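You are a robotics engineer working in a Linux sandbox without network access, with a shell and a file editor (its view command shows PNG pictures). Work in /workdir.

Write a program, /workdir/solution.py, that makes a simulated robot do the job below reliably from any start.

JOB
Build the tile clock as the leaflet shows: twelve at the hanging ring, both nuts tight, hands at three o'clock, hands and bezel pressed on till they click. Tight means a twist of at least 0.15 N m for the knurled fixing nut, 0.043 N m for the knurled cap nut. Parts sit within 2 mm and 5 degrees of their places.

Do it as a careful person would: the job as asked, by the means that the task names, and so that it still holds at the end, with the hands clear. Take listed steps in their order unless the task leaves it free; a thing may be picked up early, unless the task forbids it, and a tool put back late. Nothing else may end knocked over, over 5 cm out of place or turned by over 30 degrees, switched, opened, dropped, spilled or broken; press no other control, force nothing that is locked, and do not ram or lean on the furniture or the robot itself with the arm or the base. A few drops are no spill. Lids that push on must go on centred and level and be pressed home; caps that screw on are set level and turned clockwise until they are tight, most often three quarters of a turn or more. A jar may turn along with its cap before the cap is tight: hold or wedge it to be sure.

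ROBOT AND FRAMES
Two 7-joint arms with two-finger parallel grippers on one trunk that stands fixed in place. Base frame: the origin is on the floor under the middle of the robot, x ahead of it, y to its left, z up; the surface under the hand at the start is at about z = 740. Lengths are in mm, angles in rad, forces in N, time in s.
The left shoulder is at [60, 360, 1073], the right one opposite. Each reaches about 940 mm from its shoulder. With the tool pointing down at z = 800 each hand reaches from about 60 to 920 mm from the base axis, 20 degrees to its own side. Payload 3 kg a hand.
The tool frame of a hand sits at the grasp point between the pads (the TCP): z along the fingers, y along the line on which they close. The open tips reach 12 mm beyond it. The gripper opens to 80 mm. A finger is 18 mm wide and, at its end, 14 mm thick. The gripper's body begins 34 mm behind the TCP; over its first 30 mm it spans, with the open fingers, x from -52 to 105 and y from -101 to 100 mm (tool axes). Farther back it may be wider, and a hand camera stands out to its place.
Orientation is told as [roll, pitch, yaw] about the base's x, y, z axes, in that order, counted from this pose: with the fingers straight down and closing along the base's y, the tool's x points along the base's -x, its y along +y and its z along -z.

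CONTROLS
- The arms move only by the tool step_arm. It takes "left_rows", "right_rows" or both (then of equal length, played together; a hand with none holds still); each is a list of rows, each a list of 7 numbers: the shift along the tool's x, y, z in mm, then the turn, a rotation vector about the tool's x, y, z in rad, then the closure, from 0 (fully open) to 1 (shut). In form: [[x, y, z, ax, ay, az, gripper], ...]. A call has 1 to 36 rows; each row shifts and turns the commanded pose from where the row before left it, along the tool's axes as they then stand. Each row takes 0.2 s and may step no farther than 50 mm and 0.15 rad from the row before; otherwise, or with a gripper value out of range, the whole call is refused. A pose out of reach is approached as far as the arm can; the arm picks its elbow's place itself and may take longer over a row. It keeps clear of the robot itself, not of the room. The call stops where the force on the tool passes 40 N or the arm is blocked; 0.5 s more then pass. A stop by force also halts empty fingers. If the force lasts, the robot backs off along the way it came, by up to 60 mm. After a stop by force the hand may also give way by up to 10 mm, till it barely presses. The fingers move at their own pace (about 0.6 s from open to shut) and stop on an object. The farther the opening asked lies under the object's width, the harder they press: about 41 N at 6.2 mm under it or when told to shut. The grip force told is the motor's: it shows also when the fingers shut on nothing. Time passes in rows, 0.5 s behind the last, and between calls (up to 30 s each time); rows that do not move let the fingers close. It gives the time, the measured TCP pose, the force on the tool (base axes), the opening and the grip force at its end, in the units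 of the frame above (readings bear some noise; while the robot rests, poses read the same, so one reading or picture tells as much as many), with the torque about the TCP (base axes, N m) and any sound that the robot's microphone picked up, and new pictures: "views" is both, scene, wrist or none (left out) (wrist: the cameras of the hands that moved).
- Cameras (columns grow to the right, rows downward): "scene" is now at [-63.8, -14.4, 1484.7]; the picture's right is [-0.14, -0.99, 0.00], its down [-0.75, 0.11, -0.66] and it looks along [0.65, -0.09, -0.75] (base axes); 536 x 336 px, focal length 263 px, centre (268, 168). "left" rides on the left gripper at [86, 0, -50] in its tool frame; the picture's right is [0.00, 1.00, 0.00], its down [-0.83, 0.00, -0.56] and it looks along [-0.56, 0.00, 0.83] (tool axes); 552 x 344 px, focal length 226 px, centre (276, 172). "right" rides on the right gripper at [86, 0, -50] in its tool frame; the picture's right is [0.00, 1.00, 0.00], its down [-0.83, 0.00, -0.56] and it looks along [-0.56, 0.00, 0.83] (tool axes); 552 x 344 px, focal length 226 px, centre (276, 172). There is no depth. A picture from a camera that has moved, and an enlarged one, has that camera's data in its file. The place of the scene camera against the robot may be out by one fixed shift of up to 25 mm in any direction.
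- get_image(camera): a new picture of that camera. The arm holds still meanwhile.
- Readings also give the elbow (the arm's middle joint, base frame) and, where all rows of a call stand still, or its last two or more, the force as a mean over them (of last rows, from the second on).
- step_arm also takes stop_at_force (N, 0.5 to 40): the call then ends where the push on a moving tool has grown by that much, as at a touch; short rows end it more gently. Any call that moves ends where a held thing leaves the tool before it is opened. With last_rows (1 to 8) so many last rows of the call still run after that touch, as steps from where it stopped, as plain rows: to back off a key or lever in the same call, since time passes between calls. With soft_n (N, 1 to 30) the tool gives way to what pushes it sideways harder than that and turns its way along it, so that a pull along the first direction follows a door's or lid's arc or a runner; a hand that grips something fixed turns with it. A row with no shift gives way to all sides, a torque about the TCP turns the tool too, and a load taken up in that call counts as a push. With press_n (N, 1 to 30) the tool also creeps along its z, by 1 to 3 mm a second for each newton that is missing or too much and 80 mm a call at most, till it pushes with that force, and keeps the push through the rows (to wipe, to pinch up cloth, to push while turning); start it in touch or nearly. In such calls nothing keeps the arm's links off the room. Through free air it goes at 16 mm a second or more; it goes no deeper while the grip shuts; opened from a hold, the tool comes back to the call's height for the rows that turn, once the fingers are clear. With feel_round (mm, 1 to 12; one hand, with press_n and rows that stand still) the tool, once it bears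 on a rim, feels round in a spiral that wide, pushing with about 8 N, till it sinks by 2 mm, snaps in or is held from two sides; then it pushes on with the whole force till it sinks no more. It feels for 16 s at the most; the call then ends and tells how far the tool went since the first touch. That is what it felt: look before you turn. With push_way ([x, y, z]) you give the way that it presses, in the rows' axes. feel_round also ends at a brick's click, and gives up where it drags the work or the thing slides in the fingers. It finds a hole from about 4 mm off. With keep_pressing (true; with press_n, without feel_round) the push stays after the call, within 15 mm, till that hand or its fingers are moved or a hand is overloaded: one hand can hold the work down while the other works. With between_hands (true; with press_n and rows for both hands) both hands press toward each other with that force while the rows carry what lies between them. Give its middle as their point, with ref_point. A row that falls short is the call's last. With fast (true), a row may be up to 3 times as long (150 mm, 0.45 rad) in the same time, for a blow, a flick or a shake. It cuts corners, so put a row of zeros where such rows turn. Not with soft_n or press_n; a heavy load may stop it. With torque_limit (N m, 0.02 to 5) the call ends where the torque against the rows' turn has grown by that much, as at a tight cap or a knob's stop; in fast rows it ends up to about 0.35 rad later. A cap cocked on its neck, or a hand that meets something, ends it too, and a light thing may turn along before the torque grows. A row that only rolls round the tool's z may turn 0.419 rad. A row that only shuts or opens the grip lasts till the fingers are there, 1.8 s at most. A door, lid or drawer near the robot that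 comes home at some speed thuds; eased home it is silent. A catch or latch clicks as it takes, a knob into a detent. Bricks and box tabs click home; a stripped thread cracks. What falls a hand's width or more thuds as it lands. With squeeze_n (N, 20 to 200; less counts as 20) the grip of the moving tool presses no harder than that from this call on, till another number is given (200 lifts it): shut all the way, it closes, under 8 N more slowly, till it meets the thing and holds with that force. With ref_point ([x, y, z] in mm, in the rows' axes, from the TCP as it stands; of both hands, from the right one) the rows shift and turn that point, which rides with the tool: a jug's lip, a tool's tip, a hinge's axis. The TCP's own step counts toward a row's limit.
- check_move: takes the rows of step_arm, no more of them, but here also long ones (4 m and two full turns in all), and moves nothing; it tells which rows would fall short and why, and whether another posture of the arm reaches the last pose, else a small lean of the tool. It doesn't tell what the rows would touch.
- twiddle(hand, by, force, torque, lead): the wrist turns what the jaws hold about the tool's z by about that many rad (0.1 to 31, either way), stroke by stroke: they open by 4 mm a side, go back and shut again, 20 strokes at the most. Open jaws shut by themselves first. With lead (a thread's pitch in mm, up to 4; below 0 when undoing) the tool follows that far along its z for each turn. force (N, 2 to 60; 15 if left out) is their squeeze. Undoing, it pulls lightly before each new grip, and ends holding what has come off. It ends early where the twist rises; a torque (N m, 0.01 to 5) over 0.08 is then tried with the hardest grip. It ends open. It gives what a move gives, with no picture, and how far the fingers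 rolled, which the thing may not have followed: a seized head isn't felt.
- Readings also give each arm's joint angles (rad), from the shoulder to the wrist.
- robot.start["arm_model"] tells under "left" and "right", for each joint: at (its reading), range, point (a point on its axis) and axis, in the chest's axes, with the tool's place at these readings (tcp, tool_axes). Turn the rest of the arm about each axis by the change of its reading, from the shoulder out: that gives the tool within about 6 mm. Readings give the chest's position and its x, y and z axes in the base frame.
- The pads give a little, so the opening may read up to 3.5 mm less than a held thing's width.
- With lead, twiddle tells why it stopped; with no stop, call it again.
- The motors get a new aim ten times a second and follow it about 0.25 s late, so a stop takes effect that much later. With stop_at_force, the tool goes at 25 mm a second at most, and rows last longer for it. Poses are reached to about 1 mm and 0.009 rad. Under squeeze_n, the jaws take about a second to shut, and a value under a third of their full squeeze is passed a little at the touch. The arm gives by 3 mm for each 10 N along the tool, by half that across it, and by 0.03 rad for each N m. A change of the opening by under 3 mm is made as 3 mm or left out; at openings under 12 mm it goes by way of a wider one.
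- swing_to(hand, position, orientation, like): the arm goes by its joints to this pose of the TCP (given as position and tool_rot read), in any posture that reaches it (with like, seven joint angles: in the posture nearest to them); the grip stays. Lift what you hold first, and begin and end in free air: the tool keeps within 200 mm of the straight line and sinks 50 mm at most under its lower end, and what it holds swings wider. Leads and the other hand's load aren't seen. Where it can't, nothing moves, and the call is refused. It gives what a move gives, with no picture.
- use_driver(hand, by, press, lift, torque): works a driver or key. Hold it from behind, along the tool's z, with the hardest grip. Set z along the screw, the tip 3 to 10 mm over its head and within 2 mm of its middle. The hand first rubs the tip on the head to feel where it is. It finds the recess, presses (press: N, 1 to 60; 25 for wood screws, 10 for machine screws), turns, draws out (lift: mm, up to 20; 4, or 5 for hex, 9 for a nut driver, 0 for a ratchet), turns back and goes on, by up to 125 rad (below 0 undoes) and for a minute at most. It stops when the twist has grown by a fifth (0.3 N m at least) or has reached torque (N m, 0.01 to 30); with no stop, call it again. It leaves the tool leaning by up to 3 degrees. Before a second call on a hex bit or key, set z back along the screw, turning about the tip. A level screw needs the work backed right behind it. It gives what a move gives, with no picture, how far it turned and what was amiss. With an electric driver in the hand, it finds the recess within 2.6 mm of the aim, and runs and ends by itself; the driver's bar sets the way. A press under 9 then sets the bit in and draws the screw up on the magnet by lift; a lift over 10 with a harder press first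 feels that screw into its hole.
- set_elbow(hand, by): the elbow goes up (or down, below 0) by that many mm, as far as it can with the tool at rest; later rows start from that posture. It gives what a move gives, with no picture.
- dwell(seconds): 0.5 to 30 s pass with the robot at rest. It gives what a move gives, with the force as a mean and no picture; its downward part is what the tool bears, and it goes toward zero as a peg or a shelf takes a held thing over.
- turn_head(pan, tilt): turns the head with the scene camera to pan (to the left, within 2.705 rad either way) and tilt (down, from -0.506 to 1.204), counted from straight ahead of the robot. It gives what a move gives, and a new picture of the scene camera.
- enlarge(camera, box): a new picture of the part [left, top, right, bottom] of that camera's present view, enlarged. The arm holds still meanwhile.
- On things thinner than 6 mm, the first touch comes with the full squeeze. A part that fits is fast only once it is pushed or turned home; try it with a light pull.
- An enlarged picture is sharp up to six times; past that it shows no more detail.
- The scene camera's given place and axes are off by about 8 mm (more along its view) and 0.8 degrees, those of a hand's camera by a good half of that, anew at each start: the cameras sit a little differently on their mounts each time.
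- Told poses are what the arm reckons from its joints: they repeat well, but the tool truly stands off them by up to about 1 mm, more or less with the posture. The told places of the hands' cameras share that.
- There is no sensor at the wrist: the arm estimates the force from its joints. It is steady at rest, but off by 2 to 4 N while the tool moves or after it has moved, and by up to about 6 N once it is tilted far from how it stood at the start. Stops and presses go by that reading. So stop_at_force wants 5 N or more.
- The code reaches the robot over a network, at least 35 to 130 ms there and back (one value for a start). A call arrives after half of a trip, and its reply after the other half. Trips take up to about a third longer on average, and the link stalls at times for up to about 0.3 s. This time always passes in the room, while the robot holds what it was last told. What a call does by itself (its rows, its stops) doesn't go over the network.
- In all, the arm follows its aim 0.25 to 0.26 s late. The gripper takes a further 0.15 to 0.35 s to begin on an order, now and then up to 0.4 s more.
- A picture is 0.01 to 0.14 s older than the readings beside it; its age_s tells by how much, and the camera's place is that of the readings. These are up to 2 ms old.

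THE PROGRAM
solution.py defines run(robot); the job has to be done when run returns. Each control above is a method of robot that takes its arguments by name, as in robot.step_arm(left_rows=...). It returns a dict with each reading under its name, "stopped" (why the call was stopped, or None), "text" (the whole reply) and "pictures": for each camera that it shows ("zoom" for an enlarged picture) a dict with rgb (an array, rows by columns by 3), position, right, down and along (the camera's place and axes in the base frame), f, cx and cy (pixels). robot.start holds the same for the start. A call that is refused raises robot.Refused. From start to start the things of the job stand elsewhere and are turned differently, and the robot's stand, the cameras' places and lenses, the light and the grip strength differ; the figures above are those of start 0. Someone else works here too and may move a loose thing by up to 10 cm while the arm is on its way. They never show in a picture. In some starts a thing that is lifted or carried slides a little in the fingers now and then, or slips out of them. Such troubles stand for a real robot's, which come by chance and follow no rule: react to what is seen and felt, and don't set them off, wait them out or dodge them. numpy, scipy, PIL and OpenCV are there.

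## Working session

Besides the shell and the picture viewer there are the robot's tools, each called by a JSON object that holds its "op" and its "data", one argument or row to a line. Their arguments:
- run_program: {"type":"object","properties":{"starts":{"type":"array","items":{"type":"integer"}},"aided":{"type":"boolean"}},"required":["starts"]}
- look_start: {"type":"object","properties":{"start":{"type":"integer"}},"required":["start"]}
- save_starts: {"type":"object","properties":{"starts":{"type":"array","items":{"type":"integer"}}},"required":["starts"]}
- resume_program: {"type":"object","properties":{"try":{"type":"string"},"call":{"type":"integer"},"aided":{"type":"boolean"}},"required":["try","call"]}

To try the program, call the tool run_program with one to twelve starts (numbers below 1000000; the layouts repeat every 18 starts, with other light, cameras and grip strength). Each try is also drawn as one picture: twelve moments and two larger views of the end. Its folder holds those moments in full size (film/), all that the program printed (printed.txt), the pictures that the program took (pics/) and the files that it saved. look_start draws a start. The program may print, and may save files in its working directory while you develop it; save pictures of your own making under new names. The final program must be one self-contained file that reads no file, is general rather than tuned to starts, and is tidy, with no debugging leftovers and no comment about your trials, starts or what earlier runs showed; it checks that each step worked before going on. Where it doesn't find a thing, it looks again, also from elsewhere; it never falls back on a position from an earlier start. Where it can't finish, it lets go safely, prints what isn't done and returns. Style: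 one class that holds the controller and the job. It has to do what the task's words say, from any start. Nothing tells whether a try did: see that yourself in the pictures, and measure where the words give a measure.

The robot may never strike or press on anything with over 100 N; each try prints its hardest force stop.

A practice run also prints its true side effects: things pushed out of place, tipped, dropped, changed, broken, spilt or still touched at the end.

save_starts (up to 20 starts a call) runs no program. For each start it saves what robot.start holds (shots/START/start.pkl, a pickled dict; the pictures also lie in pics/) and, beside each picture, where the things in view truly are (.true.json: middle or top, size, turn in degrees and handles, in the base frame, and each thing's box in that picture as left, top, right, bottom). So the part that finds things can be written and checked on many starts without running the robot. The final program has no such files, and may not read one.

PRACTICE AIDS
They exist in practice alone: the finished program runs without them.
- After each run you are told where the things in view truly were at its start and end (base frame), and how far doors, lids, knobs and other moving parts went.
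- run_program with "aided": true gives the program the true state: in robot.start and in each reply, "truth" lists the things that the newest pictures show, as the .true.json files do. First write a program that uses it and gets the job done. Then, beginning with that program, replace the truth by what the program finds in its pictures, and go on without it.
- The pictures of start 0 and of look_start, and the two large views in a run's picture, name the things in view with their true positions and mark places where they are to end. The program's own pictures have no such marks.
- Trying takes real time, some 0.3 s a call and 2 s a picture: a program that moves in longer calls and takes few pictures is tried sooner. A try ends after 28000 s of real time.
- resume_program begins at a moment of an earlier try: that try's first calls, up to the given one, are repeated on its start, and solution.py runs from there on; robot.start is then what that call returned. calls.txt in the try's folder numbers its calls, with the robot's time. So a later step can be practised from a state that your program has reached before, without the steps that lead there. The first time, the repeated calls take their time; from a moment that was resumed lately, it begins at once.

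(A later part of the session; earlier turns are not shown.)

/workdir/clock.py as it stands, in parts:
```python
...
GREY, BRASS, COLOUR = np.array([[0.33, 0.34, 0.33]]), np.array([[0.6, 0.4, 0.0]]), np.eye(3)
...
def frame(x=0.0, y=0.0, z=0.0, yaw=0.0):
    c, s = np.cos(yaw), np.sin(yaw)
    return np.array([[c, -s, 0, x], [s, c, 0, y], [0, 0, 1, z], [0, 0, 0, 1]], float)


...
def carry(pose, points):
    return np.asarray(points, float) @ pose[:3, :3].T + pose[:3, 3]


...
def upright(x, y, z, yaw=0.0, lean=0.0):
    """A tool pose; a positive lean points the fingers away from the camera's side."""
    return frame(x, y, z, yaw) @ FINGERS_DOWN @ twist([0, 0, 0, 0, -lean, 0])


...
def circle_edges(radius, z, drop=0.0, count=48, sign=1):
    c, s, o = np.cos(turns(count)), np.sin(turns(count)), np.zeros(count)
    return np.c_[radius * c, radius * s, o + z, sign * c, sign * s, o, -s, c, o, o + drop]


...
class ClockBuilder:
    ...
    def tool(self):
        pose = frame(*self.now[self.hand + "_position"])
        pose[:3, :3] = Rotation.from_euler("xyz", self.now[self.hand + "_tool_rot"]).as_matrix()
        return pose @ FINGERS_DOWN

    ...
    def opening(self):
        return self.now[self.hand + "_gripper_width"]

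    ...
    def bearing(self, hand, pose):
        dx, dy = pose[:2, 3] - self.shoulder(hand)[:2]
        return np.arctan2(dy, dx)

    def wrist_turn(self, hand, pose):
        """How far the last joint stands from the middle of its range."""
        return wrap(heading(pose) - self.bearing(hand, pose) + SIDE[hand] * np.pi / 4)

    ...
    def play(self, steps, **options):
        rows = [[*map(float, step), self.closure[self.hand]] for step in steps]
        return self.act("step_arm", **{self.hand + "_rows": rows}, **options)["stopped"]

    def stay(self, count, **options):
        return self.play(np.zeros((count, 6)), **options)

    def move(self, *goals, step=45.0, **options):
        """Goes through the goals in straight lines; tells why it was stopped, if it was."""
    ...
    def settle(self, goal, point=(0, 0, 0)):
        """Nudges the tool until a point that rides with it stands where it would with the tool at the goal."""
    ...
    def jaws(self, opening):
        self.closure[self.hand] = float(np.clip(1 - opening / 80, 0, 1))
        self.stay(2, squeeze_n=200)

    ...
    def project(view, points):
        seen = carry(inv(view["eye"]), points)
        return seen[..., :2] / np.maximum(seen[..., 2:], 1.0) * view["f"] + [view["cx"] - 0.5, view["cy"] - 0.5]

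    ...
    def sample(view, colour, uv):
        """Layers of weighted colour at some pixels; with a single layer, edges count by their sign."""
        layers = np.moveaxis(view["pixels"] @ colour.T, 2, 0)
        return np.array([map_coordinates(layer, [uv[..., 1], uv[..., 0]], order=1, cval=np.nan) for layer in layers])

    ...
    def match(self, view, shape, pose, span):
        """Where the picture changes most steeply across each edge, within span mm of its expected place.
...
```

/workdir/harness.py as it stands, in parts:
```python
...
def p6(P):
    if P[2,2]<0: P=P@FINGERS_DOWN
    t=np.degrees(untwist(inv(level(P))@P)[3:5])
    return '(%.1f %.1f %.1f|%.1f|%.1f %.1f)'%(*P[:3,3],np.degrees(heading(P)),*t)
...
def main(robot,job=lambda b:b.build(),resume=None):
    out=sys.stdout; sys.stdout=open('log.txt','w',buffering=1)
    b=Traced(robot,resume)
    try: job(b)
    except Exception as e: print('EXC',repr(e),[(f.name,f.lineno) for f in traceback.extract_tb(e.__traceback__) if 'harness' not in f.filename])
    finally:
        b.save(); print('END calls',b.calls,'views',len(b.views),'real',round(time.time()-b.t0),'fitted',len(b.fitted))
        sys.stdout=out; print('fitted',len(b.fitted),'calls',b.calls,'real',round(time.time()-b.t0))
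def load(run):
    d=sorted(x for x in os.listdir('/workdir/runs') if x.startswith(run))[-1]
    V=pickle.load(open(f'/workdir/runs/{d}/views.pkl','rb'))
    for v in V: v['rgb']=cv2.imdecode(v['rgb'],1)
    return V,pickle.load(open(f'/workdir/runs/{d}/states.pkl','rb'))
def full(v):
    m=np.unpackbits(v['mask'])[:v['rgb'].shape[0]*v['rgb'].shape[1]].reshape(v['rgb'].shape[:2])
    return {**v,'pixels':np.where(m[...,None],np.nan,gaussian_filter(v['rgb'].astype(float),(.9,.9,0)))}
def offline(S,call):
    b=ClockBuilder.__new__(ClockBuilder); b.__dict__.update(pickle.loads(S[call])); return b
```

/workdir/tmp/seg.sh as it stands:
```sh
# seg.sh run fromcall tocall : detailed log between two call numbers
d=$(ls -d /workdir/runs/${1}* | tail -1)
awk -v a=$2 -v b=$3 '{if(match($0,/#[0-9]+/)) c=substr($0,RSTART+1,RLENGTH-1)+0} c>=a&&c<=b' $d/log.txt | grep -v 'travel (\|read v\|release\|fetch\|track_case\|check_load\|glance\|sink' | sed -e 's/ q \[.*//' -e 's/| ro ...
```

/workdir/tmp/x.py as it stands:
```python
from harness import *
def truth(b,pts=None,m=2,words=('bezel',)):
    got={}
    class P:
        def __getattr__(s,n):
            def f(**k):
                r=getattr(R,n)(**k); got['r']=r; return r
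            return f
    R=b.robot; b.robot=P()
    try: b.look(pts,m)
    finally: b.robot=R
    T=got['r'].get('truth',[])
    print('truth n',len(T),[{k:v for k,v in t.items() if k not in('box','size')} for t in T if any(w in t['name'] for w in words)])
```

```bash
cd /workdir; cut -c1-330 runs/035_start1/log.txt
```

```text
travel (620.4 -170.3 845.2|84.4|0.3 -0.2) err [-0.07 -0.1   5.2 ] q [ 0.3   0.46  0.02  2.06 -0.01  0.62 -1.14]
lower (620.5 -170.2 794.9|84.6|0.0 0.0) -> -0.60
settle (620.6 -170.4 795.1|84.6|-0.1 -0.1) err [ 0.13 -0.2   0.2 ] q [ 0.3   0.57  0.02  2.05 -0.02  0.52 -1.14]
lower (620.5 -170.2 788.9|84.6|0.0 0.0) -> 1.40
travel (638.0 19.6 840.6|-95.4|-0.2 0.1) err [-0.49  0.65  0.6 ] q [ 0.52  0.67  0.02  1.72 -0.01  0.76 -1.12]
lower (638.5 18.9 794.9|-95.4|0.0 0.0) -> 0.10
settle (637.9 18.6 795.1|-95.3|-0.1 0.1) err [-0.59 -0.35  0.2 ] q [ 0.52  0.75  0.02  1.7  -0.02  0.69 -1.12]
lower (638.5 18.9 788.9|-95.4|0.0 0.0) -> 1.40
#524 step_arm {'press_n': 6} (639.4 19.2 790.3|-95.7|0.5 -0.3) F [2.1, -1.8, 5.4] w 0.00 | None | heard None 
6 [([639.4, 19.2, 790.3], [2.1, -1.8, 5.4]), ([620.1, -170.5, 790.3], [0.4, -1.5, 5.9])] None
#525 step_arm {'press_n': 9} (639.5 19.1 790.3|-95.7|0.5 -0.3) F [1.4, -0.9, 8.7] w 0.00 | None | heard None 
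9 [([639.5, 19.1, 790.3], [1.4, -0.9, 8.7]), ([620.4, -170.6, 789.8], [-1.3, -1.2, 9.3])] None
#526 step_arm {'press_n': 12} (639.1 18.9 789.0|-95.7|0.4 -0.3) F [-1.8, 1.7, 12.3] w 0.00 | None | heard snap 
12 [([639.1, 18.9, 789.0], [-1.8, 1.7, 12.3]), ([620.2, -170.5, 789.2], [-4.7, -1.6, 12.7])] snap
clock: 861.3
left_position: [639.1, 18.9, 789.0]
left_tool_rot: [0.007, -0.005, -1.67]
left_contact_force: [-1.8, 1.7, 12.3]
left_mean force: [-1.21, 1.28, 11.14]
left_ft_torque: [0.43, 0.39, 0.24]
left_gripper_width: 0.0
left_grasp_force: 23.4
left_joint angles: [0.511, 0.766, 0.023, 1.7, -0.023, 0.667, -1.126]
left_elbow: [302.1, 222.0, 1243.1]
right_position: [620.2, -170.5, 789.2]
right_tool_rot: [-0.003, 0.005, 1.478]
right_contact_force: [-4.7, -1.6, 12.7]
right_mean force: [-3.45, -1.55, 11.61]
right_ft_torque: [-0.05, -0.18, 0.15]
right_gripper_width: 0.0
right_grasp_force: 25.6
right_joint angles: [0.311, 0.588, 0.016, 2.042, -0.03, 0.513, -1.129]
right_elbow: [292.0, -283.9, 1290.1]
left joints allow a turn about the tool's z of: [2.967, -1.047]
right joints allow a turn about the tool's z of: [0.873, -3.142]
chest position: [-0.8, 0.2, 1073.0]
chest axes: [[1.0, 0.0, 0.0007], [0.0, 1.0, -0.0001], [-0.0007, 0.0001, 1.0]]
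head pan, tilt: [-0.173, 0.846]
heard: snap
travel (419.5 339.5 1080.0|0.1|-0.2 -0.1) err [-0.5 -0.5  0. ] q [ 0.06 -0.6   0.    2.62  0.    1.11  0.06]
travel (711.7 -121.9 1018.3|20.1|0.2 -34.2) err [-0.26 -0.28  0.17] q [ 0.36  0.3  -0.01  2.04  0.03  0.2  -0.02]
truth n 16 [{'name': 'gilt bezel ring', 'centre': [629.0, -76.0, 768.0], 'yaw': -140.0, 'tilt': 0, 'foot_top_z': [760.0, 777.0]}]
END calls 537 views 1 real 57 fitted 15
```

```bash
cd /workdir; grep -h -i -A3 'twiddle\|rolled' runs/01[0-5]*/log.txt runs/01[0-5]*/printed.txt 2>/dev/null | grep -i 'twiddle\|rolled\|stopp\|torque' | cut -c1-330 | head -50; bash tmp/seg.sh 032 642 700 260 | grep -v settle
```

```text
twiddle t 97.7 [557.8 -74.6 794.1] [  -0.11    0.52 -155.39] F [-0.6, -0.4, -0.5] T [0.12, 0.01, -0.05] w 37.1 0.0 | None | {}
   >> ['fingers rolled: 12.008', 'strokes: 5']
twiddle t 149.7 [557.4 -74.6 792.5] [   0.17    0.4  -123.13] F [0.5, -0.4, -0.3] T [0.04, 0.11, -0.03] w 36.0 0.0 | None | {}
   >> ['fingers rolled: 12.008', 'strokes: 6']
twiddle t 201.6 [557.9 -74.1 790.7] [ -0.11   0.8  -91.1 ] F [-0.3, 0.5, -1.4] T [0.01, -0.06, -0.11] w 36.6 0.1 | None | {}
   >> ['fingers rolled: 12.008', 'strokes: 6']
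twiddle t 92.0 [557.4 -74.6 791.9] [  -0.11   -0.4  -106.11] F [-0.9, 0.8, -0.1] T [0.0, -0.02, -0.08] w 36.2 0.0 | None | {}
   >> ['fingers rolled: 7.994', 'strokes: 4']
twiddle t 126.5 [557.4 -74.4 793.2] [  -0.4     0.17 -105.88] F [0.8, 0.3, -1.3] T [0.04, 0.13, 0.01] w 36.7 0.0 | None | {}
   >> ['fingers rolled: 7.994', 'strokes: 4']
twiddle t 160.5 [557.3 -74.1 791.5] [  -0.11    0.11 -105.71] F [1.4, -0.5, -0.2] T [0.14, 0.14, -0.1] w 35.6 0.0 | None | {}
   >> ['fingers rolled: 7.994', 'strokes: 4']
twiddle t 194.1 [556.8 -73.9 789.6] [   0.4     0.29 -106.17] F [0.4, -1.8, -0.7] T [0.22, -0.02, -0.1] w 35.8 0.0 | None | {}
   >> ['fingers rolled: 7.994', 'strokes: 4']
twiddle t 227.4 [556.3 -73.9 789.1] [  -0.29    0.17 -156.02] F [0.8, 0.7, -1.0] T [-0.09, 0.14, -0.1] w 36.7 0.0 | the twist at the wrist rose to the torque asked for | {}
   >> ['fingers rolled: 6.266', 'strokes: 4', 'stopped: the twist at the wrist rose to the torque asked for']
twiddle t 356.1 [556.5 -73.4 813. ] [   0.11    0.   -104.79] F [1.2, 1.3, -1.4] T [-0.06, 0.12, -0.12] w 22.2 0.0 | None | {}
   >> ['fingers rolled: 7.994', 'strokes: 6']
twiddle t 391.5 [556.5 -73.5 812.1] [  -0.4    -0.29 -106.11] F [0.2, -0.6, -0.6] T [0.23, 0.13, -0.1] w 22.1 0.0 | None | {}
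   >> ['fingers rolled: 7.994', 'strokes: 4']
twiddle t 456.3 [556.  -73.6 811.5] [  -0.11   -0.52 -104.91] F [0.8, -1.4, -1.0] T [0.3, 0.2, -0.02] w 21.4 0.1 | None | {}
   >> ['fingers rolled: 7.994', 'strokes: 10']
twiddle t 490.0 [555.4 -73.9 811. ] [  -0.11    0.11 -105.94] F [0.5, -1.1, -1.3] T [0.18, 0.19, -0.08] w 21.4 0.1 | None | {}
   >> ['fingers rolled: 7.994', 'strokes: 4']
twiddle t 525.1 [555.6 -73.9 810.1] [  -0.29    0.4  -111.61] F [1.1, -0.8, -2.0] T [0.13, 0.2, -0.04] w 21.5 0.0 | the twist at the wrist rose to the torque asked for | {}
   >> ['fingers rolled: 5.969', 'strokes: 4', 'stopped: the twist at the wrist rose to the torque asked for']
twiddle 0.2 t 248.1 [556.8 -74.  788.5] [  0.29  -0.11 -42.11] F [0.2, -0.2, -1.8] T [0.14, 0.06, -0.13] w 36.0 0.1 | None | {}
   >> ['fingers rolled: 0.593', 'strokes: 1']
twiddle 0.25 t 260.1 [556.5 -74.2 788.8] [  0.4   0.  -42. ] F [-0.1, -0.2, -1.8] T [0.11, 0.18, -0.09] w 36.0 0.0 | None | {}
   >> ['fingers rolled: 0.593', 'strokes: 1']
twiddle 0.3 t 275.1 [556.3 -73.5 788.5] [  0.11   0.   -41.77] F [0.9, 1.0, -1.3] T [-0.07, 0.19, -0.1] w 36.0 0.1 | None | {}
   >> ['fingers rolled: 0.593', 'strokes: 1']
twiddle 0.4 t 288.4 [556.  -73.3 788. ] [  0.11  -0.11 -41.71] F [0.2, -1.1, -2.2] T [0.27, 0.06, -0.14] w 35.9 0.1 | None | {}
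   >> ['fingers rolled: 0.593', 'strokes: 1']
#642 t1011 r390 L install cap nut
#642 t1011 r390 L pick cap nut (0.0 0.0 14.5|-90.0|0.0 0.0)
fit [v37] cap nut 0.85 (608.9 333.4 754.3|11.6|0.2 -0.1)
fit [v37] cap nut 0.85 (608.9 333.4 754.3|11.6|-0.0 -0.0)
fit [v37] cap nut 0.27 (606.9 346.6 754.7|11.6|0.0 0.0)
lower (608.9 333.4 784.8|-78.4|0.0 0.0) -> -0.06
fit [v37 v38] cap nut 0.58 (609.0 333.2 754.2|11.6|0.1 -0.1)
fit [v37 v38] cap nut 0.54 (609.0 333.0 754.0|11.6|-1.0 0.3)
lower (609.0 333.2 768.7|-78.4|0.0 0.0) -> -0.81
held (0.4 0.0 -14.9|90.0|-0.2 0.2) w 12.90 33.00
#655 t1029 r399 L offer (0.0 0.0 30.0|0.0|0.0 0.0) 5.80
#655 t1029 r399 L convey (629.6 -75.6 809.3|-82.5|0.2 0.2)
fit [v39] shape 0.75 (629.5 -75.9 764.6|7.4|0.0 -0.0)
fit [v40] cap nut 0.86 (630.7 -75.5 810.0|7.7|-0.1 0.1)
fit [v40] cap nut 0.62 (630.7 -75.4 807.4|7.7|-0.1 0.2)
fit [v40] cap nut 0.47 (630.6 -75.6 802.7|7.7|-0.1 0.1)
held (0.5 -0.2 -14.3|90.0|-0.1 0.2) w 12.90 33.20
lower (629.5 -75.4 817.5|-82.6|0.2 0.1) -> 0.14
#660 stop (629.4 -75.6 814.0|-82.8|0.5 -0.1) F [1.2, -1.1, 2.0] w 12.90 | None 
lower (629.8 -75.6 807.0|-82.8|0.5 -0.1) -> 7.05
#661 stop (629.4 -75.6 814.0|-82.8|0.5 -0.1) F [1.0, -1.0, 1.8] w 12.90 | None 
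lower (629.4 -75.6 807.0|-82.8|0.5 -0.1) -> 7.05
#662 t1040 r411 L screw cap nut
#668 twiddle {'by': 8, 'lead': 0.7, 'force': 15, 'torque': 0.06} (629.7 -75.4 812.7|-135.0|-0.6 -0.0) F [1.1, 0.2, 2.1] w 22.40 | None | heard None 7.99
#671 twiddle {'by': 8, 'lead': 0.7, 'force': 15, 'torque': 0.06} (629.6 -75.4 811.4|-136.1|0.2 -0.2) F [3.2, 1.2, 1.9] w 21.80 | None | heard None 7.99
#675 twiddle {'by': 8, 'lead': 0.7, 'force': 15, 'torque': 0.06} (629.1 -75.9 811.9|45.1|-0.4 -0.2) F [0.8, -1.0, 0.6] w 21.10 | None | heard None 7.99
#679 twiddle {'by': 8, 'lead': 0.7, 'force': 15, 'torque': 0.06} (629.1 -76.1 810.1|-136.1|-0.3 0.2) F [2.2, -0.9, -0.2] w 21.80 | None | heard None 7.99
#682 twiddle {'by': 8, 'lead': 0.7, 'force': 15, 'torque': 0.06} (628.9 -76.2 809.3|-147.7|-0.2 -0.0) F [1.2, 0.6, 0.1] w 21.80 | the twist at the wrist rose to the torque asked for | heard None 5.78
#688 t1282 r675 L measure cap nut
fit [v41] shape 0.71 (629.2 -76.2 764.5|7.4|0.0 -0.0)
fit [v42] cap nut 0.94 (629.6 -77.8 793.9|7.4|0.1 0.0)
-> [0.94 (0.3 -1.6 29.4|-0.0|0.1 0.0)]
END calls 694 views 43 real 680 fitted 19
```

```bash
cd /workdir; cat > solution.py <<'EOF'
import sys; sys.path.insert(0,'/workdir'); sys.path.insert(0,'/workdir/tmp')
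from x import *
def T(b,tag): print(tag,p6(b.tool()),'T',b.now['left_ft_torque'],'F',b.now['left_contact_force'],'w',b.opening(),b.now['left_grasp_force'],b.now.get('stopped'),b.now.get('heard'),round(b.now['clock']))
def job(b):
    c=b.places['case']
    goal=upright(*c[:2,3],c[2,3]+11+13,b.bearing('left',c)+1.2)
    b.go(goal,step=10); b.settle(goal)
    truth(b,words=('case','nut'))
    T(b,'open')
    b.play([[0,0,0,0,0,.1]]+[[0]*6]*2); T(b,'air')
    b.play([[0,0,0,0,0,.1]]+[[0]*6]*2); T(b,'air')
    b.jaws(0); T(b,'shut')
    for k in range(16):
        b.play([[0,0,0,0,0,.05]]*3+[[0]*6]*2); T(b,k)
        if k%2: truth(b,words=('case','nut'))
    b.jaws(35); T(b,'open')
    truth(b,words=('case','nut'))
def run(robot): main(robot,job,resume=('032',473))
EOF
```

```text
(no output)
```

{"op": "resume_program", "data": {
  "try": "032_start1",
  "call": 473,
  "aided": true
}}

```text
start 1: the program ran to its end; ended at 823 s after 32 calls; force stops 0; side effects: none; picture: runs/036_start1/film.png
truly, at the start (base frame, mm): round walnut clock case middle [646.0, -73.0, 770.0], turned -83.0 degrees; hour one tile middle [466.0, -128.0, 745.0], turned -72.0 degrees; hour two tile middle [447.0, -288.0, 745.0], turned -82.0 degrees; hour three tile middle [634.0, 131.0, 745.0], turned -96.0 degrees; hour four tile middle [650.0, -244.0, 745.0], turned -111.0 degrees; hour five tile middle [774.0, -377.0, 745.0], turned 84.0 degrees; hour six tile middle [723.0, 102.0, 745.0], turned -56.0 degrees; hour seven tile middle [741.0, -245.0, 745.0], turned -84.0 degrees; hour eight tile middle [781.0, 213.0, 745.0], turned -91.0 degrees; hour nine tile middle [643.0, -359.0, 745.0], turned 162.0 degrees; hour ten tile middle [462.0, 197.0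, 745.0], turned -158.0 degrees; hour eleven tile middle [448.0, 40.0, 745.0], turned -88.0 degrees; hour twelve tile middle [595.0, 216.0, 745.0], turned -12.0 degrees; blue centre disc middle [513.0, 378.0, 760.0], turned -79.0 degrees; thick steel washer middle [517.0, 315.0, 758.0], turned -79.0 degrees; knurled fixing nut middle [564.0, 325.0, 757.0], turned -79.0 degrees
truly, at the end (base frame, mm): round walnut clock case middle [645.0, -75.0, 770.0], turned -83.0 degrees; hour one tile middle [689.0, -102.0, 765.0], turned -113.0 degrees; hour two tile middle [668.0, -128.0, 765.0], turned -143.0 degrees; hour three tile middle [637.0, -141.0, 765.0], turned -173.0 degrees; hour four tile middle [604.0, -136.0, 765.0], turned 157.0 degrees; hour five tile middle [577.0, -116.0, 765.0], turned 127.0 degrees; hour six tile middle [565.0, -85.0, 765.0], turned 97.0 degrees; hour seven tile middle [569.0, -51.0, 765.0], turned 67.0 degrees; hour eight tile middle [590.0, -25.0, 765.0], turned 37.0 degrees; hour nine tile middle [621.0, -12.0, 765.0], turned 7.0 degrees; hour ten tile middle [654.0, -17.0, 765.0], turned -23.0 degrees; hour eleven tile middle [681.0, -38.0, 765.0], turned -53.0 degrees; hour twelve tile middle [693.0, -69.0, 765.0], turned -83.0 degrees; blue centre disc middle [629.0, -77.0, 768.0], turned -148.0 degrees; thick steel washer middle [629.0, -77.0, 773.0], turned -98.0 degrees; knurled fixing nut middle [629.0, -77.0, 778.0], turned -124.0 degrees
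fitted 14 calls 505 real 51
```

```bash
cd /workdir; sed -e "s/'name': //g" -e "s/, 'tilt'[^}]*//g" -e "s/round walnut clock //" runs/036_start1/log.txt | cut -c1-220
```

```text
settle (629.3 -77.0 788.8|31.3|-0.0 0.1) err [ 0.13 -0.39 -0.09] q [ 0.75  0.9  -0.12  1.45  0.14  0.8   1.13]
truth n 16 [{'case', 'centre': [644.0, -75.0, 770.0], 'yaw': -83.0}, {'knurled fixing nut', 'centre': [629.0, -76.0, 778.0], 'yaw': -116.0}]
open (629.3 -77.0 788.8|31.3|-0.0 0.1) T [0.13, 0.05, 0.01] F [1.4, 1.2, 1.1] w 36.7 0.2 None None 789
air (629.1 -77.2 788.8|25.4|0.0 0.1) T [0.14, 0.06, 0.0] F [1.5, 0.5, 0.6] w 36.7 0.0 None None 791
air (629.0 -77.4 788.9|19.6|0.1 0.1) T [0.27, -0.03, 0.01] F [1.4, 0.2, -0.9] w 36.7 0.1 None None 792
shut (628.8 -76.9 788.8|19.6|0.2 0.1) T [0.4, -0.08, 0.02] F [-0.5, 2.1, -0.1] w 22.4 33.0 None None 793
0 (628.9 -76.9 788.8|11.5|0.2 0.2) T [0.45, -0.02, 0.18] F [1.4, -1.7, 0.8] w 22.4 32.8 None None 795
1 (629.3 -76.9 788.8|2.9|0.1 0.1) T [0.22, 0.12, 0.24] F [3.0, -2.1, 2.4] w 22.8 32.9 None None 797
truth n 16 [{'case', 'centre': [645.0, -75.0, 770.0], 'yaw': -83.0}, {'knurled fixing nut', 'centre': [629.0, -77.0, 778.0], 'yaw': -121.0}]
2 (629.2 -77.0 788.8|-6.0|0.1 0.1) T [0.07, 0.2, 0.1] F [2.5, 0.8, 0.0] w 22.8 32.8 None None 798
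3 (629.3 -77.1 788.8|-14.5|0.1 0.1) T [0.18, 0.18, 0.18] F [3.1, -0.4, -2.6] w 22.4 33.2 None None 800
truth n 16 [{'case', 'centre': [645.0, -75.0, 770.0], 'yaw': -83.0}, {'knurled fixing nut', 'centre': [629.0, -77.0, 778.0], 'yaw': -121.0}]
4 (629.6 -77.2 788.8|-23.0|0.0 0.0) T [0.14, 0.05, 0.34] F [1.6, -0.2, 1.3] w 22.4 33.2 None None 802
5 (629.5 -77.3 788.8|-31.7|0.0 0.0) T [0.12, 0.21, 0.26] F [1.7, -0.9, 1.8] w 22.8 33.2 None None 804
truth n 16 [{'case', 'centre': [645.0, -75.0, 770.0], 'yaw': -83.0}, {'knurled fixing nut', 'centre': [629.0, -77.0, 778.0], 'yaw': -122.0}]
6 (629.4 -77.4 788.8|-40.1|0.0 0.0) T [0.19, 0.19, 0.1] F [2.2, -0.3, 0.7] w 22.4 33.1 None None 806
7 (629.3 -77.5 788.8|-48.6|0.0 0.0) T [0.42, 0.11, 0.16] F [1.5, -0.8, 2.0] w 22.4 32.5 None None 807
truth n 16 [{'case', 'centre': [645.0, -75.0, 770.0], 'yaw': -83.0}, {'knurled fixing nut', 'centre': [629.0, -77.0, 778.0], 'yaw': -122.0}]
8 (629.1 -77.4 788.9|-57.1|0.0 0.0) T [0.2, 0.21, 0.19] F [2.4, -0.2, 0.2] w 22.8 32.8 None None 809
9 (628.9 -77.3 788.9|-66.2|0.0 0.0) T [0.38, 0.19, 0.05] F [2.3, -3.2, -1.7] w 22.8 32.9 None None 811
truth n 16 [{'case', 'centre': [645.0, -75.0, 770.0], 'yaw': -83.0}, {'knurled fixing nut', 'centre': [629.0, -77.0, 778.0], 'yaw': -123.0}]
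10 (628.7 -77.1 788.9|-74.6|0.0 0.0) T [0.22, 0.11, 0.07] F [1.2, -0.1, 1.2] w 22.4 33.2 None None 812
11 (628.7 -77.0 789.0|-82.9|0.0 0.0) T [0.02, -0.06, 0.24] F [0.5, 2.2, 0.8] w 22.4 33.0 None None 814
truth n 16 [{'case', 'centre': [645.0, -75.0, 770.0], 'yaw': -83.0}, {'knurled fixing nut', 'centre': [629.0, -77.0, 778.0], 'yaw': -123.0}]
12 (628.6 -77.0 789.0|-91.6|0.0 0.0) T [0.16, 0.08, 0.24] F [1.3, -0.3, -0.6] w 22.8 32.8 None None 816
13 (628.5 -77.4 788.8|-100.2|-0.2 0.1) T [0.24, 0.19, 0.13] F [-0.3, -0.1, -0.7] w 22.4 33.1 None None 818
truth n 16 [{'case', 'centre': [645.0, -75.0, 770.0], 'yaw': -83.0}, {'knurled fixing nut', 'centre': [629.0, -77.0, 778.0], 'yaw': -123.0}]
14 (628.5 -77.4 788.7|-108.8|-0.1 0.2) T [0.23, 0.06, 0.22] F [-3.1, 0.3, 3.0] w 22.4 32.6 None None 819
15 (628.3 -77.6 788.7|-117.3|-0.1 0.3) T [0.17, -0.02, 0.26] F [-2.1, 2.3, 2.3] w 22.4 32.8 None None 821
truth n 16 [{'case', 'centre': [645.0, -75.0, 770.0], 'yaw': -83.0}, {'knurled fixing nut', 'centre': [629.0, -77.0, 778.0], 'yaw': -124.0}]
open (629.3 -77.8 788.6|-117.3|-0.1 0.3) T [0.27, -0.03, 0.14] F [1.4, -0.2, 0.4] w 34.7 0.0 None None 823
truth n 16 [{'case', 'centre': [645.0, -75.0, 770.0], 'yaw': -83.0}, {'knurled fixing nut', 'centre': [629.0, -77.0, 778.0], 'yaw': -124.0}]
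END calls 505 views 10 real 51 fitted 14
```

```bash
cd /workdir
cat > solution.py <<'EOF'
import sys; sys.path.insert(0,'/workdir'); sys.path.insert(0,'/workdir/tmp')
from x import *
def T(b,tag): print(tag,p6(b.tool()),'Tz',b.now['left_ft_torque'][2],'F',b.now['left_contact_force'],'w',b.opening(),b.now['left_grasp_force'],str(b.now.get('stopped'))[:60],b.now.get('heard'),round(b.now['clock']),round(time.time()-b.t0))
def job(b):
    b.say=lambda *a:None
    c=b.places['case']; h=9
    def up(turn=1.7):
        goal=upright(*c[:2,3],c[2,3]+11+13+h,b.bearing('left',c)+turn)
        b.move(goal,step=10); b.settle(goal)
    up()
    for lim in (.02,.04,.06):
        b.play([[0,0,0,0,0,.1]]*8,torque_limit=lim); T(b,f'air {lim}')
    for k in range(16):
        up()
        b.closure['left']=1; b.stay(2,squeeze_n=33)
        y0=b.wrist_turn('left',b.tool())
        lim=(.05,.1,.1,.07)[k%4]
        s=b.play([[0,0,.25*1.5/6.283,0,0,.25]]*19,torque_limit=lim)
        d=y0-b.wrist_turn('left',b.tool()); h=max(0,h-d*1.5/6.283)
        T(b,f'stroke {k} lim {lim} d {d:.2f} h {h:.1f}')
        b.jaws(34)
        truth(b,words=('case','nut'))
def run(robot): main(robot,job,resume=('032',451))
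EOF
```

```text
(no output)
```

{"op": "resume_program", "data": {
  "try": "032_start1",
  "call": 451,
  "aided": true
}}

```text
start 1: the program crashed; ended at 608 s after 0 calls; force stops 0; side effects: none; picture: runs/037_start1/film.png
truly, at the start (base frame, mm): round walnut clock case middle [646.0, -73.0, 770.0], turned -83.0 degrees; hour one tile middle [466.0, -128.0, 745.0], turned -72.0 degrees; hour two tile middle [447.0, -288.0, 745.0], turned -82.0 degrees; hour three tile middle [634.0, 131.0, 745.0], turned -96.0 degrees; hour four tile middle [650.0, -244.0, 745.0], turned -111.0 degrees; hour five tile middle [774.0, -377.0, 745.0], turned 84.0 degrees; hour six tile middle [723.0, 102.0, 745.0], turned -56.0 degrees; hour seven tile middle [741.0, -245.0, 745.0], turned -84.0 degrees; hour eight tile middle [781.0, 213.0, 745.0], turned -91.0 degrees; hour nine tile middle [643.0, -359.0, 745.0], turned 162.0 degrees; hour ten tile middle [462.0, 197.0, 745.0], turned -158.0 degrees; hour eleven tile middle [448.0, 40.0, 745.0], turned -88.0 degrees; hour twelve tile middle [595.0, 216.0, 745.0], turned -12.0 degrees; blue centre disc middle [513.0, 378.0, 760.0], turned -79.0 degrees; thick steel washer middle [517.0, 315.0, 758.0], turned -79.0 degrees; knurled fixing nut middle [564.0, 325.0, 757.0], turned -79.0 degrees
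truly, at the end (base frame, mm): round walnut clock case middle [645.0, -75.0, 770.0], turned -83.0 degrees; hour one tile middle [689.0, -102.0, 765.0], turned -113.0 degrees; hour two tile middle [668.0, -128.0, 765.0], turned -143.0 degrees; hour three tile middle [637.0, -141.0, 765.0], turned -173.0 degrees; hour four tile middle [604.0, -136.0, 765.0], turned 157.0 degrees; hour five tile middle [577.0, -115.0, 765.0], turned 127.0 degrees; hour six tile middle [565.0, -85.0, 765.0], turned 97.0 degrees; hour seven tile middle [569.0, -50.0, 765.0], turned 67.0 degrees; hour eight tile middle [590.0, -25.0, 765.0], turned 37.0 degrees; hour nine tile middle [622.0, -12.0, 765.0], turned 7.0 degrees; hour ten tile middle [654.0, -16.0, 765.0], turned -23.0 degrees; hour eleven tile middle [681.0, -37.0, 765.0], turned -53.0 degrees; hour twelve tile middle [694.0, -69.0, 765.0], turned -83.0 degrees; blue centre disc middle [629.0, -77.0, 768.0], turned -147.0 degrees; thick steel washer middle [630.0, -77.0, 774.0], turned -95.0 degrees; knurled fixing nut middle [630.0, -76.0, 787.0], turned -81.0 degrees
Traceback (most recent call last):
  File "solution.py", line 23, in run
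    def run(robot): main(robot,job,resume=('032',451))
                    ~~~~^^^^^^^^^^^^^^^^^^^^^^^^^^^^^^
  File "/workdir/harness.py", line 79, in main
    b.save(); print('END calls',b.calls,'views',len(b.views),'real',round(time.time()-b.t0),'fitted',len(b.fitted))
    ~~~~~~^^
  File "/workdir/harness.py", line 46, in save
    self.states[self.calls]=pickle.dumps({k:v for k,v in self.__dict__.items() if k not in ('robot','now','lens','views','states','calls','depth','t0')})
                            ~~~~~~~~~~~~^^^^^^^^^^^^^^^^^^^^^^^^^^^^^^^^^^^^^^^^^^^^^^^^^^^^^^^^^^^^^^^^^^^^^^^^^^^^^^^^^^^^^^^^^^^^^^^^^^^^^^^^^^^^^^^^^
AttributeError: Can't get local object 'job.<locals>.<lambda>'
```

```bash
cd /workdir; sed -e "s/'name': //g" -e "s/, 'tilt'[^}]*//g" -e "s/round walnut clock //" -e "s/knurled //" -e "s/'centre': //g" -e 's/truth n 16//' runs/037_start1/log.txt | cut -c1-220
```

```text
EXC AttributeError("Can't get local object 'job.<locals>.<lambda>'") [('job', 10), ('up', 9), ('move', 359), ('play', 347)]
```

```bash
cd /workdir; sed -i 's/    b.say=lambda \*a:None/    Traced.say=lambda *a:None/' solution.py
```

```text
(no output)
```

{"op": "resume_program", "data": {
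  "try": "032_start1",
  "call": 451,
  "aided": true
}}

```text
start 1: the program ran to its end; ended at 799 s after 108 calls; force stops 0; side effects: none; picture: runs/038_start1/film.png
truly, at the start (base frame, mm): round walnut clock case middle [646.0, -73.0, 770.0], turned -83.0 degrees; hour one tile middle [466.0, -128.0, 745.0], turned -72.0 degrees; hour two tile middle [447.0, -288.0, 745.0], turned -82.0 degrees; hour three tile middle [634.0, 131.0, 745.0], turned -96.0 degrees; hour four tile middle [650.0, -244.0, 745.0], turned -111.0 degrees; hour five tile middle [774.0, -377.0, 745.0], turned 84.0 degrees; hour six tile middle [723.0, 102.0, 745.0], turned -56.0 degrees; hour seven tile middle [741.0, -245.0, 745.0], turned -84.0 degrees; hour eight tile middle [781.0, 213.0, 745.0], turned -91.0 degrees; hour nine tile middle [643.0, -359.0, 745.0], turned 162.0 degrees; hour ten tile middle [462.0, 197.0, 745.0], turned -158.0 degrees; hour eleven tile middle [448.0, 40.0, 745.0], turned -88.0 degrees; hour twelve tile middle [595.0, 216.0, 745.0], turned -12.0 degrees; blue centre disc middle [513.0, 378.0, 760.0], turned -79.0 degrees; thick steel washer middle [517.0, 315.0, 758.0], turned -79.0 degrees; knurled fixing nut middle [564.0, 325.0, 757.0], turned -79.0 degrees
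truly, at the end (base frame, mm): round walnut clock case middle [645.0, -74.0, 770.0], turned -83.0 degrees; hour one tile middle [688.0, -101.0, 765.0], turned -113.0 degrees; hour two tile middle [668.0, -128.0, 765.0], turned -143.0 degrees; hour three tile middle [636.0, -141.0, 765.0], turned -173.0 degrees; hour four tile middle [604.0, -136.0, 765.0], turned 157.0 degrees; hour five tile middle [577.0, -115.0, 765.0], turned 127.0 degrees; hour six tile middle [565.0, -85.0, 765.0], turned 97.0 degrees; hour seven tile middle [569.0, -51.0, 765.0], turned 67.0 degrees; hour eight tile middle [590.0, -25.0, 765.0], turned 37.0 degrees; hour nine tile middle [621.0, -12.0, 765.0], turned 7.0 degrees; hour ten tile middle [654.0, -16.0, 765.0], turned -23.0 degrees; hour eleven tile middle [681.0, -37.0, 765.0], turned -53.0 degrees; hour twelve tile middle [693.0, -68.0, 765.0], turned -83.0 degrees; blue centre disc middle [629.0, -77.0, 768.0], turned -147.0 degrees; thick steel washer middle [629.0, -77.0, 774.0], turned -95.0 degrees; knurled fixing nut middle [629.0, -76.0, 779.0], turned 13.0 degrees
fitted 14 calls 559 real 206
```

```bash
cd /workdir; cat > tmp/tl.sh <<'EOF'
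d=$(ls -d /workdir/runs/${1}* | tail -1)
sed -e "s/'name': //g" -e "s/, 'tilt'[^}]*//g" -e "s/round walnut clock //" -e "s/knurled //" -e "s/'centre': //g" -e 's/truth n [0-9]*//' -e "s/'yaw': //g" $d/log.txt | cut -c1-${2:-220}
EOF
bash tmp/tl.sh 038
```

```text
air 0.02 (628.6 -75.5 798.1|54.9|0.0 -0.1) Tz 0.16 F [1.0, -0.4, -0.7] w 30.9 0.0 stopped in row 3 (left hand): the torque grew by the amount  None 616 7
air 0.04 (628.9 -75.5 797.7|8.9|0.2 -0.3) Tz 0.07 F [2.3, -1.8, -0.8] w 30.9 0.0 None None 619 8
air 0.06 (628.7 -76.6 797.6|-14.2|0.3 0.1) Tz 0.11 F [2.8, 0.2, 0.3] w 30.9 0.1 stopped in row 6 (left hand): the torque grew by the amount  None 620 9
stroke 0 lim 0.05 d 2.60 h 8.4 (629.2 -76.8 797.0|-89.4|0.2 0.1) Tz -0.01 F [2.6, -0.4, -0.6] w 22.4 32.9 stopped in row 12 (left hand): the torque grew by the amount None 629 17
 [{'case', [645.0, -75.0, 770.0], -83.0}, {'fixing nut', [629.0, -76.0, 787.0], 131.0}]
stroke 1 lim 0.1 d 0.73 h 8.2 (628.8 -76.7 796.8|18.2|0.1 0.1) Tz 0.1 F [1.9, 0.3, 1.6] w 22.4 33.0 stopped in row 5 (left hand): the torque grew by the amount  None 639 27
 [{'case', [645.0, -75.0, 770.0], -83.0}, {'fixing nut', [629.0, -77.0, 787.0], 90.0}]
stroke 2 lim 0.1 d 1.56 h 7.8 (628.9 -76.3 796.3|-29.3|0.1 0.1) Tz 0.16 F [2.6, 1.7, 0.8] w 22.8 33.4 stopped in row 8 (left hand): the torque grew by the amount  None 646 35
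 [{'case', [645.0, -75.0, 770.0], -83.0}, {'fixing nut', [629.0, -77.0, 786.0], 1.0}]
stroke 3 lim 0.07 d 2.52 h 7.2 (629.3 -76.7 795.5|-84.1|0.1 0.0) Tz 0.18 F [0.7, -1.7, 0.1] w 22.8 32.8 stopped in row 12 (left hand): the torque grew by the amount None 658 49
 [{'case', [645.0, -75.0, 770.0], -83.0}, {'fixing nut', [629.0, -77.0, 786.0], -143.0}]
stroke 4 lim 0.05 d 0.42 h 7.1 (629.3 -76.5 795.6|35.7|-0.1 0.1) Tz 0.19 F [2.0, -2.1, 1.4] w 22.4 33.0 stopped in row 3 (left hand): the torque grew by the amount  None 668 56
 [{'case', [645.0, -75.0, 770.0], -83.0}, {'fixing nut', [629.0, -77.0, 786.0], -168.0}]
stroke 5 lim 0.1 d 3.15 h 6.4 (629.0 -76.7 795.2|-120.7|-0.1 -0.1) Tz 0.08 F [1.9, -0.1, -0.5] w 22.4 33.0 stopped in row 14 (left hand): the torque grew by the amount None 678 68
 [{'case', [645.0, -75.0, 770.0], -83.0}, {'fixing nut', [629.0, -77.0, 785.0], 12.0}]
stroke 6 lim 0.1 d 4.75 h 5.2 (629.4 -76.4 794.2|147.9|-0.1 0.0) Tz 0.03 F [0.6, 0.8, 3.8] w 22.4 32.8 None None 693 84
 [{'case', [645.0, -75.0, 770.0], -83.0}, {'fixing nut', [629.0, -77.0, 784.0], 101.0}]
stroke 7 lim 0.07 d 4.75 h 4.1 (629.2 -76.6 792.6|147.8|-0.2 0.2) Tz 0.05 F [5.1, -0.6, 2.6] w 22.4 33.1 None None 711 103
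 [{'case', [645.0, -75.0, 770.0], -83.0}, {'fixing nut', [629.0, -77.0, 783.0], -169.0}]
stroke 8 lim 0.05 d 0.32 h 4.0 (628.9 -76.8 793.2|41.4|0.2 -0.2) Tz 0.11 F [0.7, 1.5, 1.4] w 22.4 32.5 stopped in row 3 (left hand): the torque grew by the amount  None 724 112
 [{'case', [645.0, -75.0, 770.0], -83.0}, {'fixing nut', [629.0, -77.0, 783.0], 173.0}]
stroke 9 lim 0.1 d 1.48 h 3.7 (629.4 -76.8 792.7|-24.6|0.2 -0.1) Tz 0.07 F [1.0, 0.5, 1.3] w 22.4 32.9 stopped in row 7 (left hand): the torque grew by the amount  None 731 120
 [{'case', [645.0, -75.0, 770.0], -83.0}, {'fixing nut', [629.0, -77.0, 782.0], 88.0}]
stroke 10 lim 0.1 d 1.98 h 3.2 (629.3 -76.9 792.4|-53.9|0.0 -0.2) Tz 0.18 F [0.4, 0.1, 1.0] w 22.8 32.7 stopped in row 9 (left hand): the torque grew by the amount  None 741 131
 [{'case', [645.0, -75.0, 770.0], -83.0}, {'fixing nut', [629.0, -77.0, 782.0], -26.0}]
stroke 11 lim 0.07 d 0.34 h 3.1 (630.0 -75.8 791.9|40.2|-0.2 -0.0) Tz 0.02 F [2.5, 0.0, 0.9] w 22.8 33.0 stopped in row 3 (left hand): the torque grew by the amount  None 750 141
 [{'case', [645.0, -75.0, 770.0], -83.0}, {'fixing nut', [629.0, -77.0, 782.0], -45.0}]
stroke 12 lim 0.05 d 3.49 h 2.3 (629.1 -76.6 791.3|-140.4|0.0 0.2) Tz 0.17 F [1.6, -0.9, -0.7] w 22.4 32.3 stopped in row 16 (left hand): the torque grew by the amount None 758 155
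 [{'case', [645.0, -75.0, 770.0], -83.0}, {'fixing nut', [629.0, -77.0, 781.0], 115.0}]
stroke 13 lim 0.1 d 4.75 h 1.2 (629.3 -76.5 790.1|147.6|-0.1 0.1) Tz 0.09 F [0.4, -0.7, 3.5] w 22.8 32.9 None None 772 173
 [{'case', [645.0, -75.0, 770.0], -83.0}, {'fixing nut', [629.0, -77.0, 780.0], -158.0}]
stroke 14 lim 0.1 d 0.30 h 1.1 (629.4 -76.3 789.6|42.5|0.1 0.1) Tz 0.17 F [1.6, 0.3, 1.9] w 22.4 33.1 stopped in row 3 (left hand): the torque grew by the amount  None 786 185
 [{'case', [645.0, -75.0, 770.0], -83.0}, {'fixing nut', [629.0, -77.0, 780.0], -175.0}]
stroke 15 lim 0.07 d 3.01 h 0.4 (628.9 -76.4 789.2|-112.9|-0.1 0.2) Tz 0.19 F [2.7, -0.7, 0.9] w 22.8 33.0 stopped in row 14 (left hand): the torque grew by the amount None 797 203
 [{'case', [645.0, -74.0, 770.0], -83.0}, {'fixing nut', [629.0, -76.0, 779.0], 13.0}]
END calls 559 views 16 real 206 fitted 14
```

```bash
cd /workdir
for r in 030 031 032; do grep -A4 ' measure ' runs/${r}*/log.txt | grep -- 'measure\|-> \[' | sed -e 's/.*measure//' | paste - - | cut -c1-90; done
cat > tmp/t1.py <<'EOF'
import sys; sys.path.insert(0,'/workdir')
from harness import *
import re
for run in ('031','032'):
    V,S=load(run); b=offline(S,max(k for k in S if k!='lens'))
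    d=[x for x in os.listdir('/workdir/runs') if x.startswith(run)][0]
    seen=set()
    for l in open(f'/workdir/runs/{d}/log.txt'):
        m=re.match(r'\s*fit \[v(\d+)\] (disc|washer|fixing nut|cap nut|hour hand|minute hand|bezel) ([\d.]+) \(([-\d. ]+)\|([-\d.]+)',l)
        if m and float(m[3])>.6 and (m[1],m[2]) not in seen:
            seen.add((m[1],m[2])); v=full(V[int(m[1])]); pose=frame(*map(float,m[4].split()),np.radians(float(m[5])))
            r,z={'disc':(20,2.3),'washer':(8.2,3),'fixing nut':(8.5,7),'cap nut':(4,11),'hour hand':(5.5,5),'minute hand':(5.5,5),'bezel':(94,17)}[m[2]]
            c=b.sample(v,COLOUR,b.project(v,carry(pose,circle_edges(r,z)[:,:3]))); c=np.nanmedian(c,1)
            print(run,m[1],m[2],m[3],c.round(),round((c[0]-c[2])/(c[0]+c[2]),2))
EOF
python3 tmp/t1.py
```

```text
 XII	   -> [0.96 (65.0 -0.0 -4.5|-0.2|-0.1 0.0)]
 III	   -> [0.84 (-0.2 -64.8 -3.6|-90.2|0.2 -0.0)]
 VI	   -> [0.96 (-65.0 -0.4 -4.0|-179.9|0.1 0.0)]
 IX	   -> [0.81 (0.5 65.2 -3.5|90.0|0.2 -0.1)]
 I	   -> [1.00 (56.1 -32.6 -3.6|-29.8|0.5 -0.1)]
 II	   -> [0.80 (32.3 -56.4 -4.0|-59.9|0.3 -0.0)]
 IIII	   -> [0.92 (-32.0 -56.1 -3.7|-120.0|0.3 -0.0)]
 V	   -> [0.97 (-55.7 -32.7 -4.3|-149.8|0.2 0.1)]
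 VII	   -> [0.86 (-56.0 32.6 -3.6|150.0|-0.2 0.1)]
 VIII	   -> [0.87 (-32.2 56.2 -3.5|120.4|0.0 -0.1)]
 X	   -> [0.98 (32.8 56.9 -3.2|60.2|-0.3 -0.2)]
 XII	   -> [0.91 (65.3 -0.4 -3.4|-0.3|-0.1 0.1)]
 III	   -> [0.83 (-0.3 -64.7 -3.1|-89.9|0.2 -0.1)]
 VI	   -> [0.81 (-65.1 0.0 -3.8|-179.6|0.1 -0.0)]
 IX	   -> [0.82 (0.7 65.5 -3.4|90.4|0.1 -0.0)]
 I	   -> [0.75 (56.5 -33.0 -3.3|-29.5|0.3 -0.1)]
 II	   -> [0.80 (32.1 -56.4 -3.4|-59.8|0.2 -0.1)]
 IIII	   -> [0.91 (-32.7 -55.9 -3.4|-119.8|0.2 -0.1)]
 V	   -> [0.94 (-56.4 -32.5 -3.4|-150.2|-0.2 -0.1)]
 VII	   -> [0.85 (-57.2 33.3 -3.2|149.8|-0.1 0.0)]
 VIII	   -> [0.95 (-31.8 56.8 -3.4|120.0|0.2 -0.1)]
 X	   -> [0.98 (31.9 57.2 -3.6|60.3|-0.3 -0.1)]
 XI	   -> [0.81 (56.5 32.7 -3.2|30.0|0.1 -0.1)]
 disc	   -> [0.78 (-0.2 -0.3 0.3|0.0|0.0 -0.1)]
 washer	   -> [0.64 (0.3 -0.2 7.6|-0.0|0.1 -0.0)]
 fixing nut	   -> [0.72 (-0.2 -0.4 10.2|-0.0|0.3 0.0)]
 bezel	   -> [0.69 (-0.4 0.1 -2.8|0.0|-0.2 0.6)]
 bezel	   -> [0.70 (-0.7 0.5 -3.4|0.0|-0.4 0.1)]
 hour hand	   -> [0.86 (0.0 -0.9 20.7|-89.9|-0.0 -0.7)]
 hour hand	   -> [0.84 (0.2 -0.2 20.2|-90.2|-0.1 -0.4)]
 minute hand	   -> [0.51 (0.1 0.2 26.1|-0.2|-0.0 -0.2)]
 minute hand	   -> [0.57 (0.3 -0.2 25.2|0.3|0.0 -0.1)]
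 cap nut	   -> [0.94 (0.3 -1.6 29.4|-0.0|0.1 0.0)]
031 32 bezel 0.91 [255. 255. 254.] 0.0
031 122 disc 0.82 [ 66.  74. 112.] -0.26
031 125 disc 0.96 [29. 35. 62.] -0.37
031 127 disc 0.78 [ 76.  80. 110.] -0.18
031 128 washer 0.93 [203. 194. 189.] 0.03
032 0 washer 0.83 [190. 185. 182.] 0.02
032 3 washer 0.85 [128. 119. 113.] 0.06
032 5 washer 0.64 [217. 216. 213.] 0.01
032 6 fixing nut 0.85 [210. 207. 134.] 0.22
032 9 fixing nut 0.90 [148. 106.  38.] 0.59
032 11 fixing nut 0.72 [207. 200. 122.] 0.26
032 12 bezel 0.96 [254. 220. 107.] 0.41
032 15 bezel 0.77 [179. 134.  64.] 0.48
032 17 bezel 0.69 [196. 151.  66.] 0.5
032 19 bezel 0.70 [216. 171.  79.] 0.47
032 20 hour hand 0.90 [32. 28. 25.] 0.12
032 23 hour hand 0.91 [44. 38. 34.] 0.13
032 25 hour hand 0.86 [61. 58. 54.] 0.07
032 27 hour hand 0.84 [45. 40. 37.] 0.1
032 28 minute hand 0.89 [35. 30. 27.] 0.12
032 31 minute hand 0.81 [38. 33. 30.] 0.11
032 32 minute hand 0.62 [42. 35. 22.] 0.31
032 37 cap nut 0.85 [168. 122.  43.] 0.59
032 40 cap nut 0.86 [125.  89.  35.] 0.56
032 42 cap nut 0.94 [156. 114.  44.] 0.56
```

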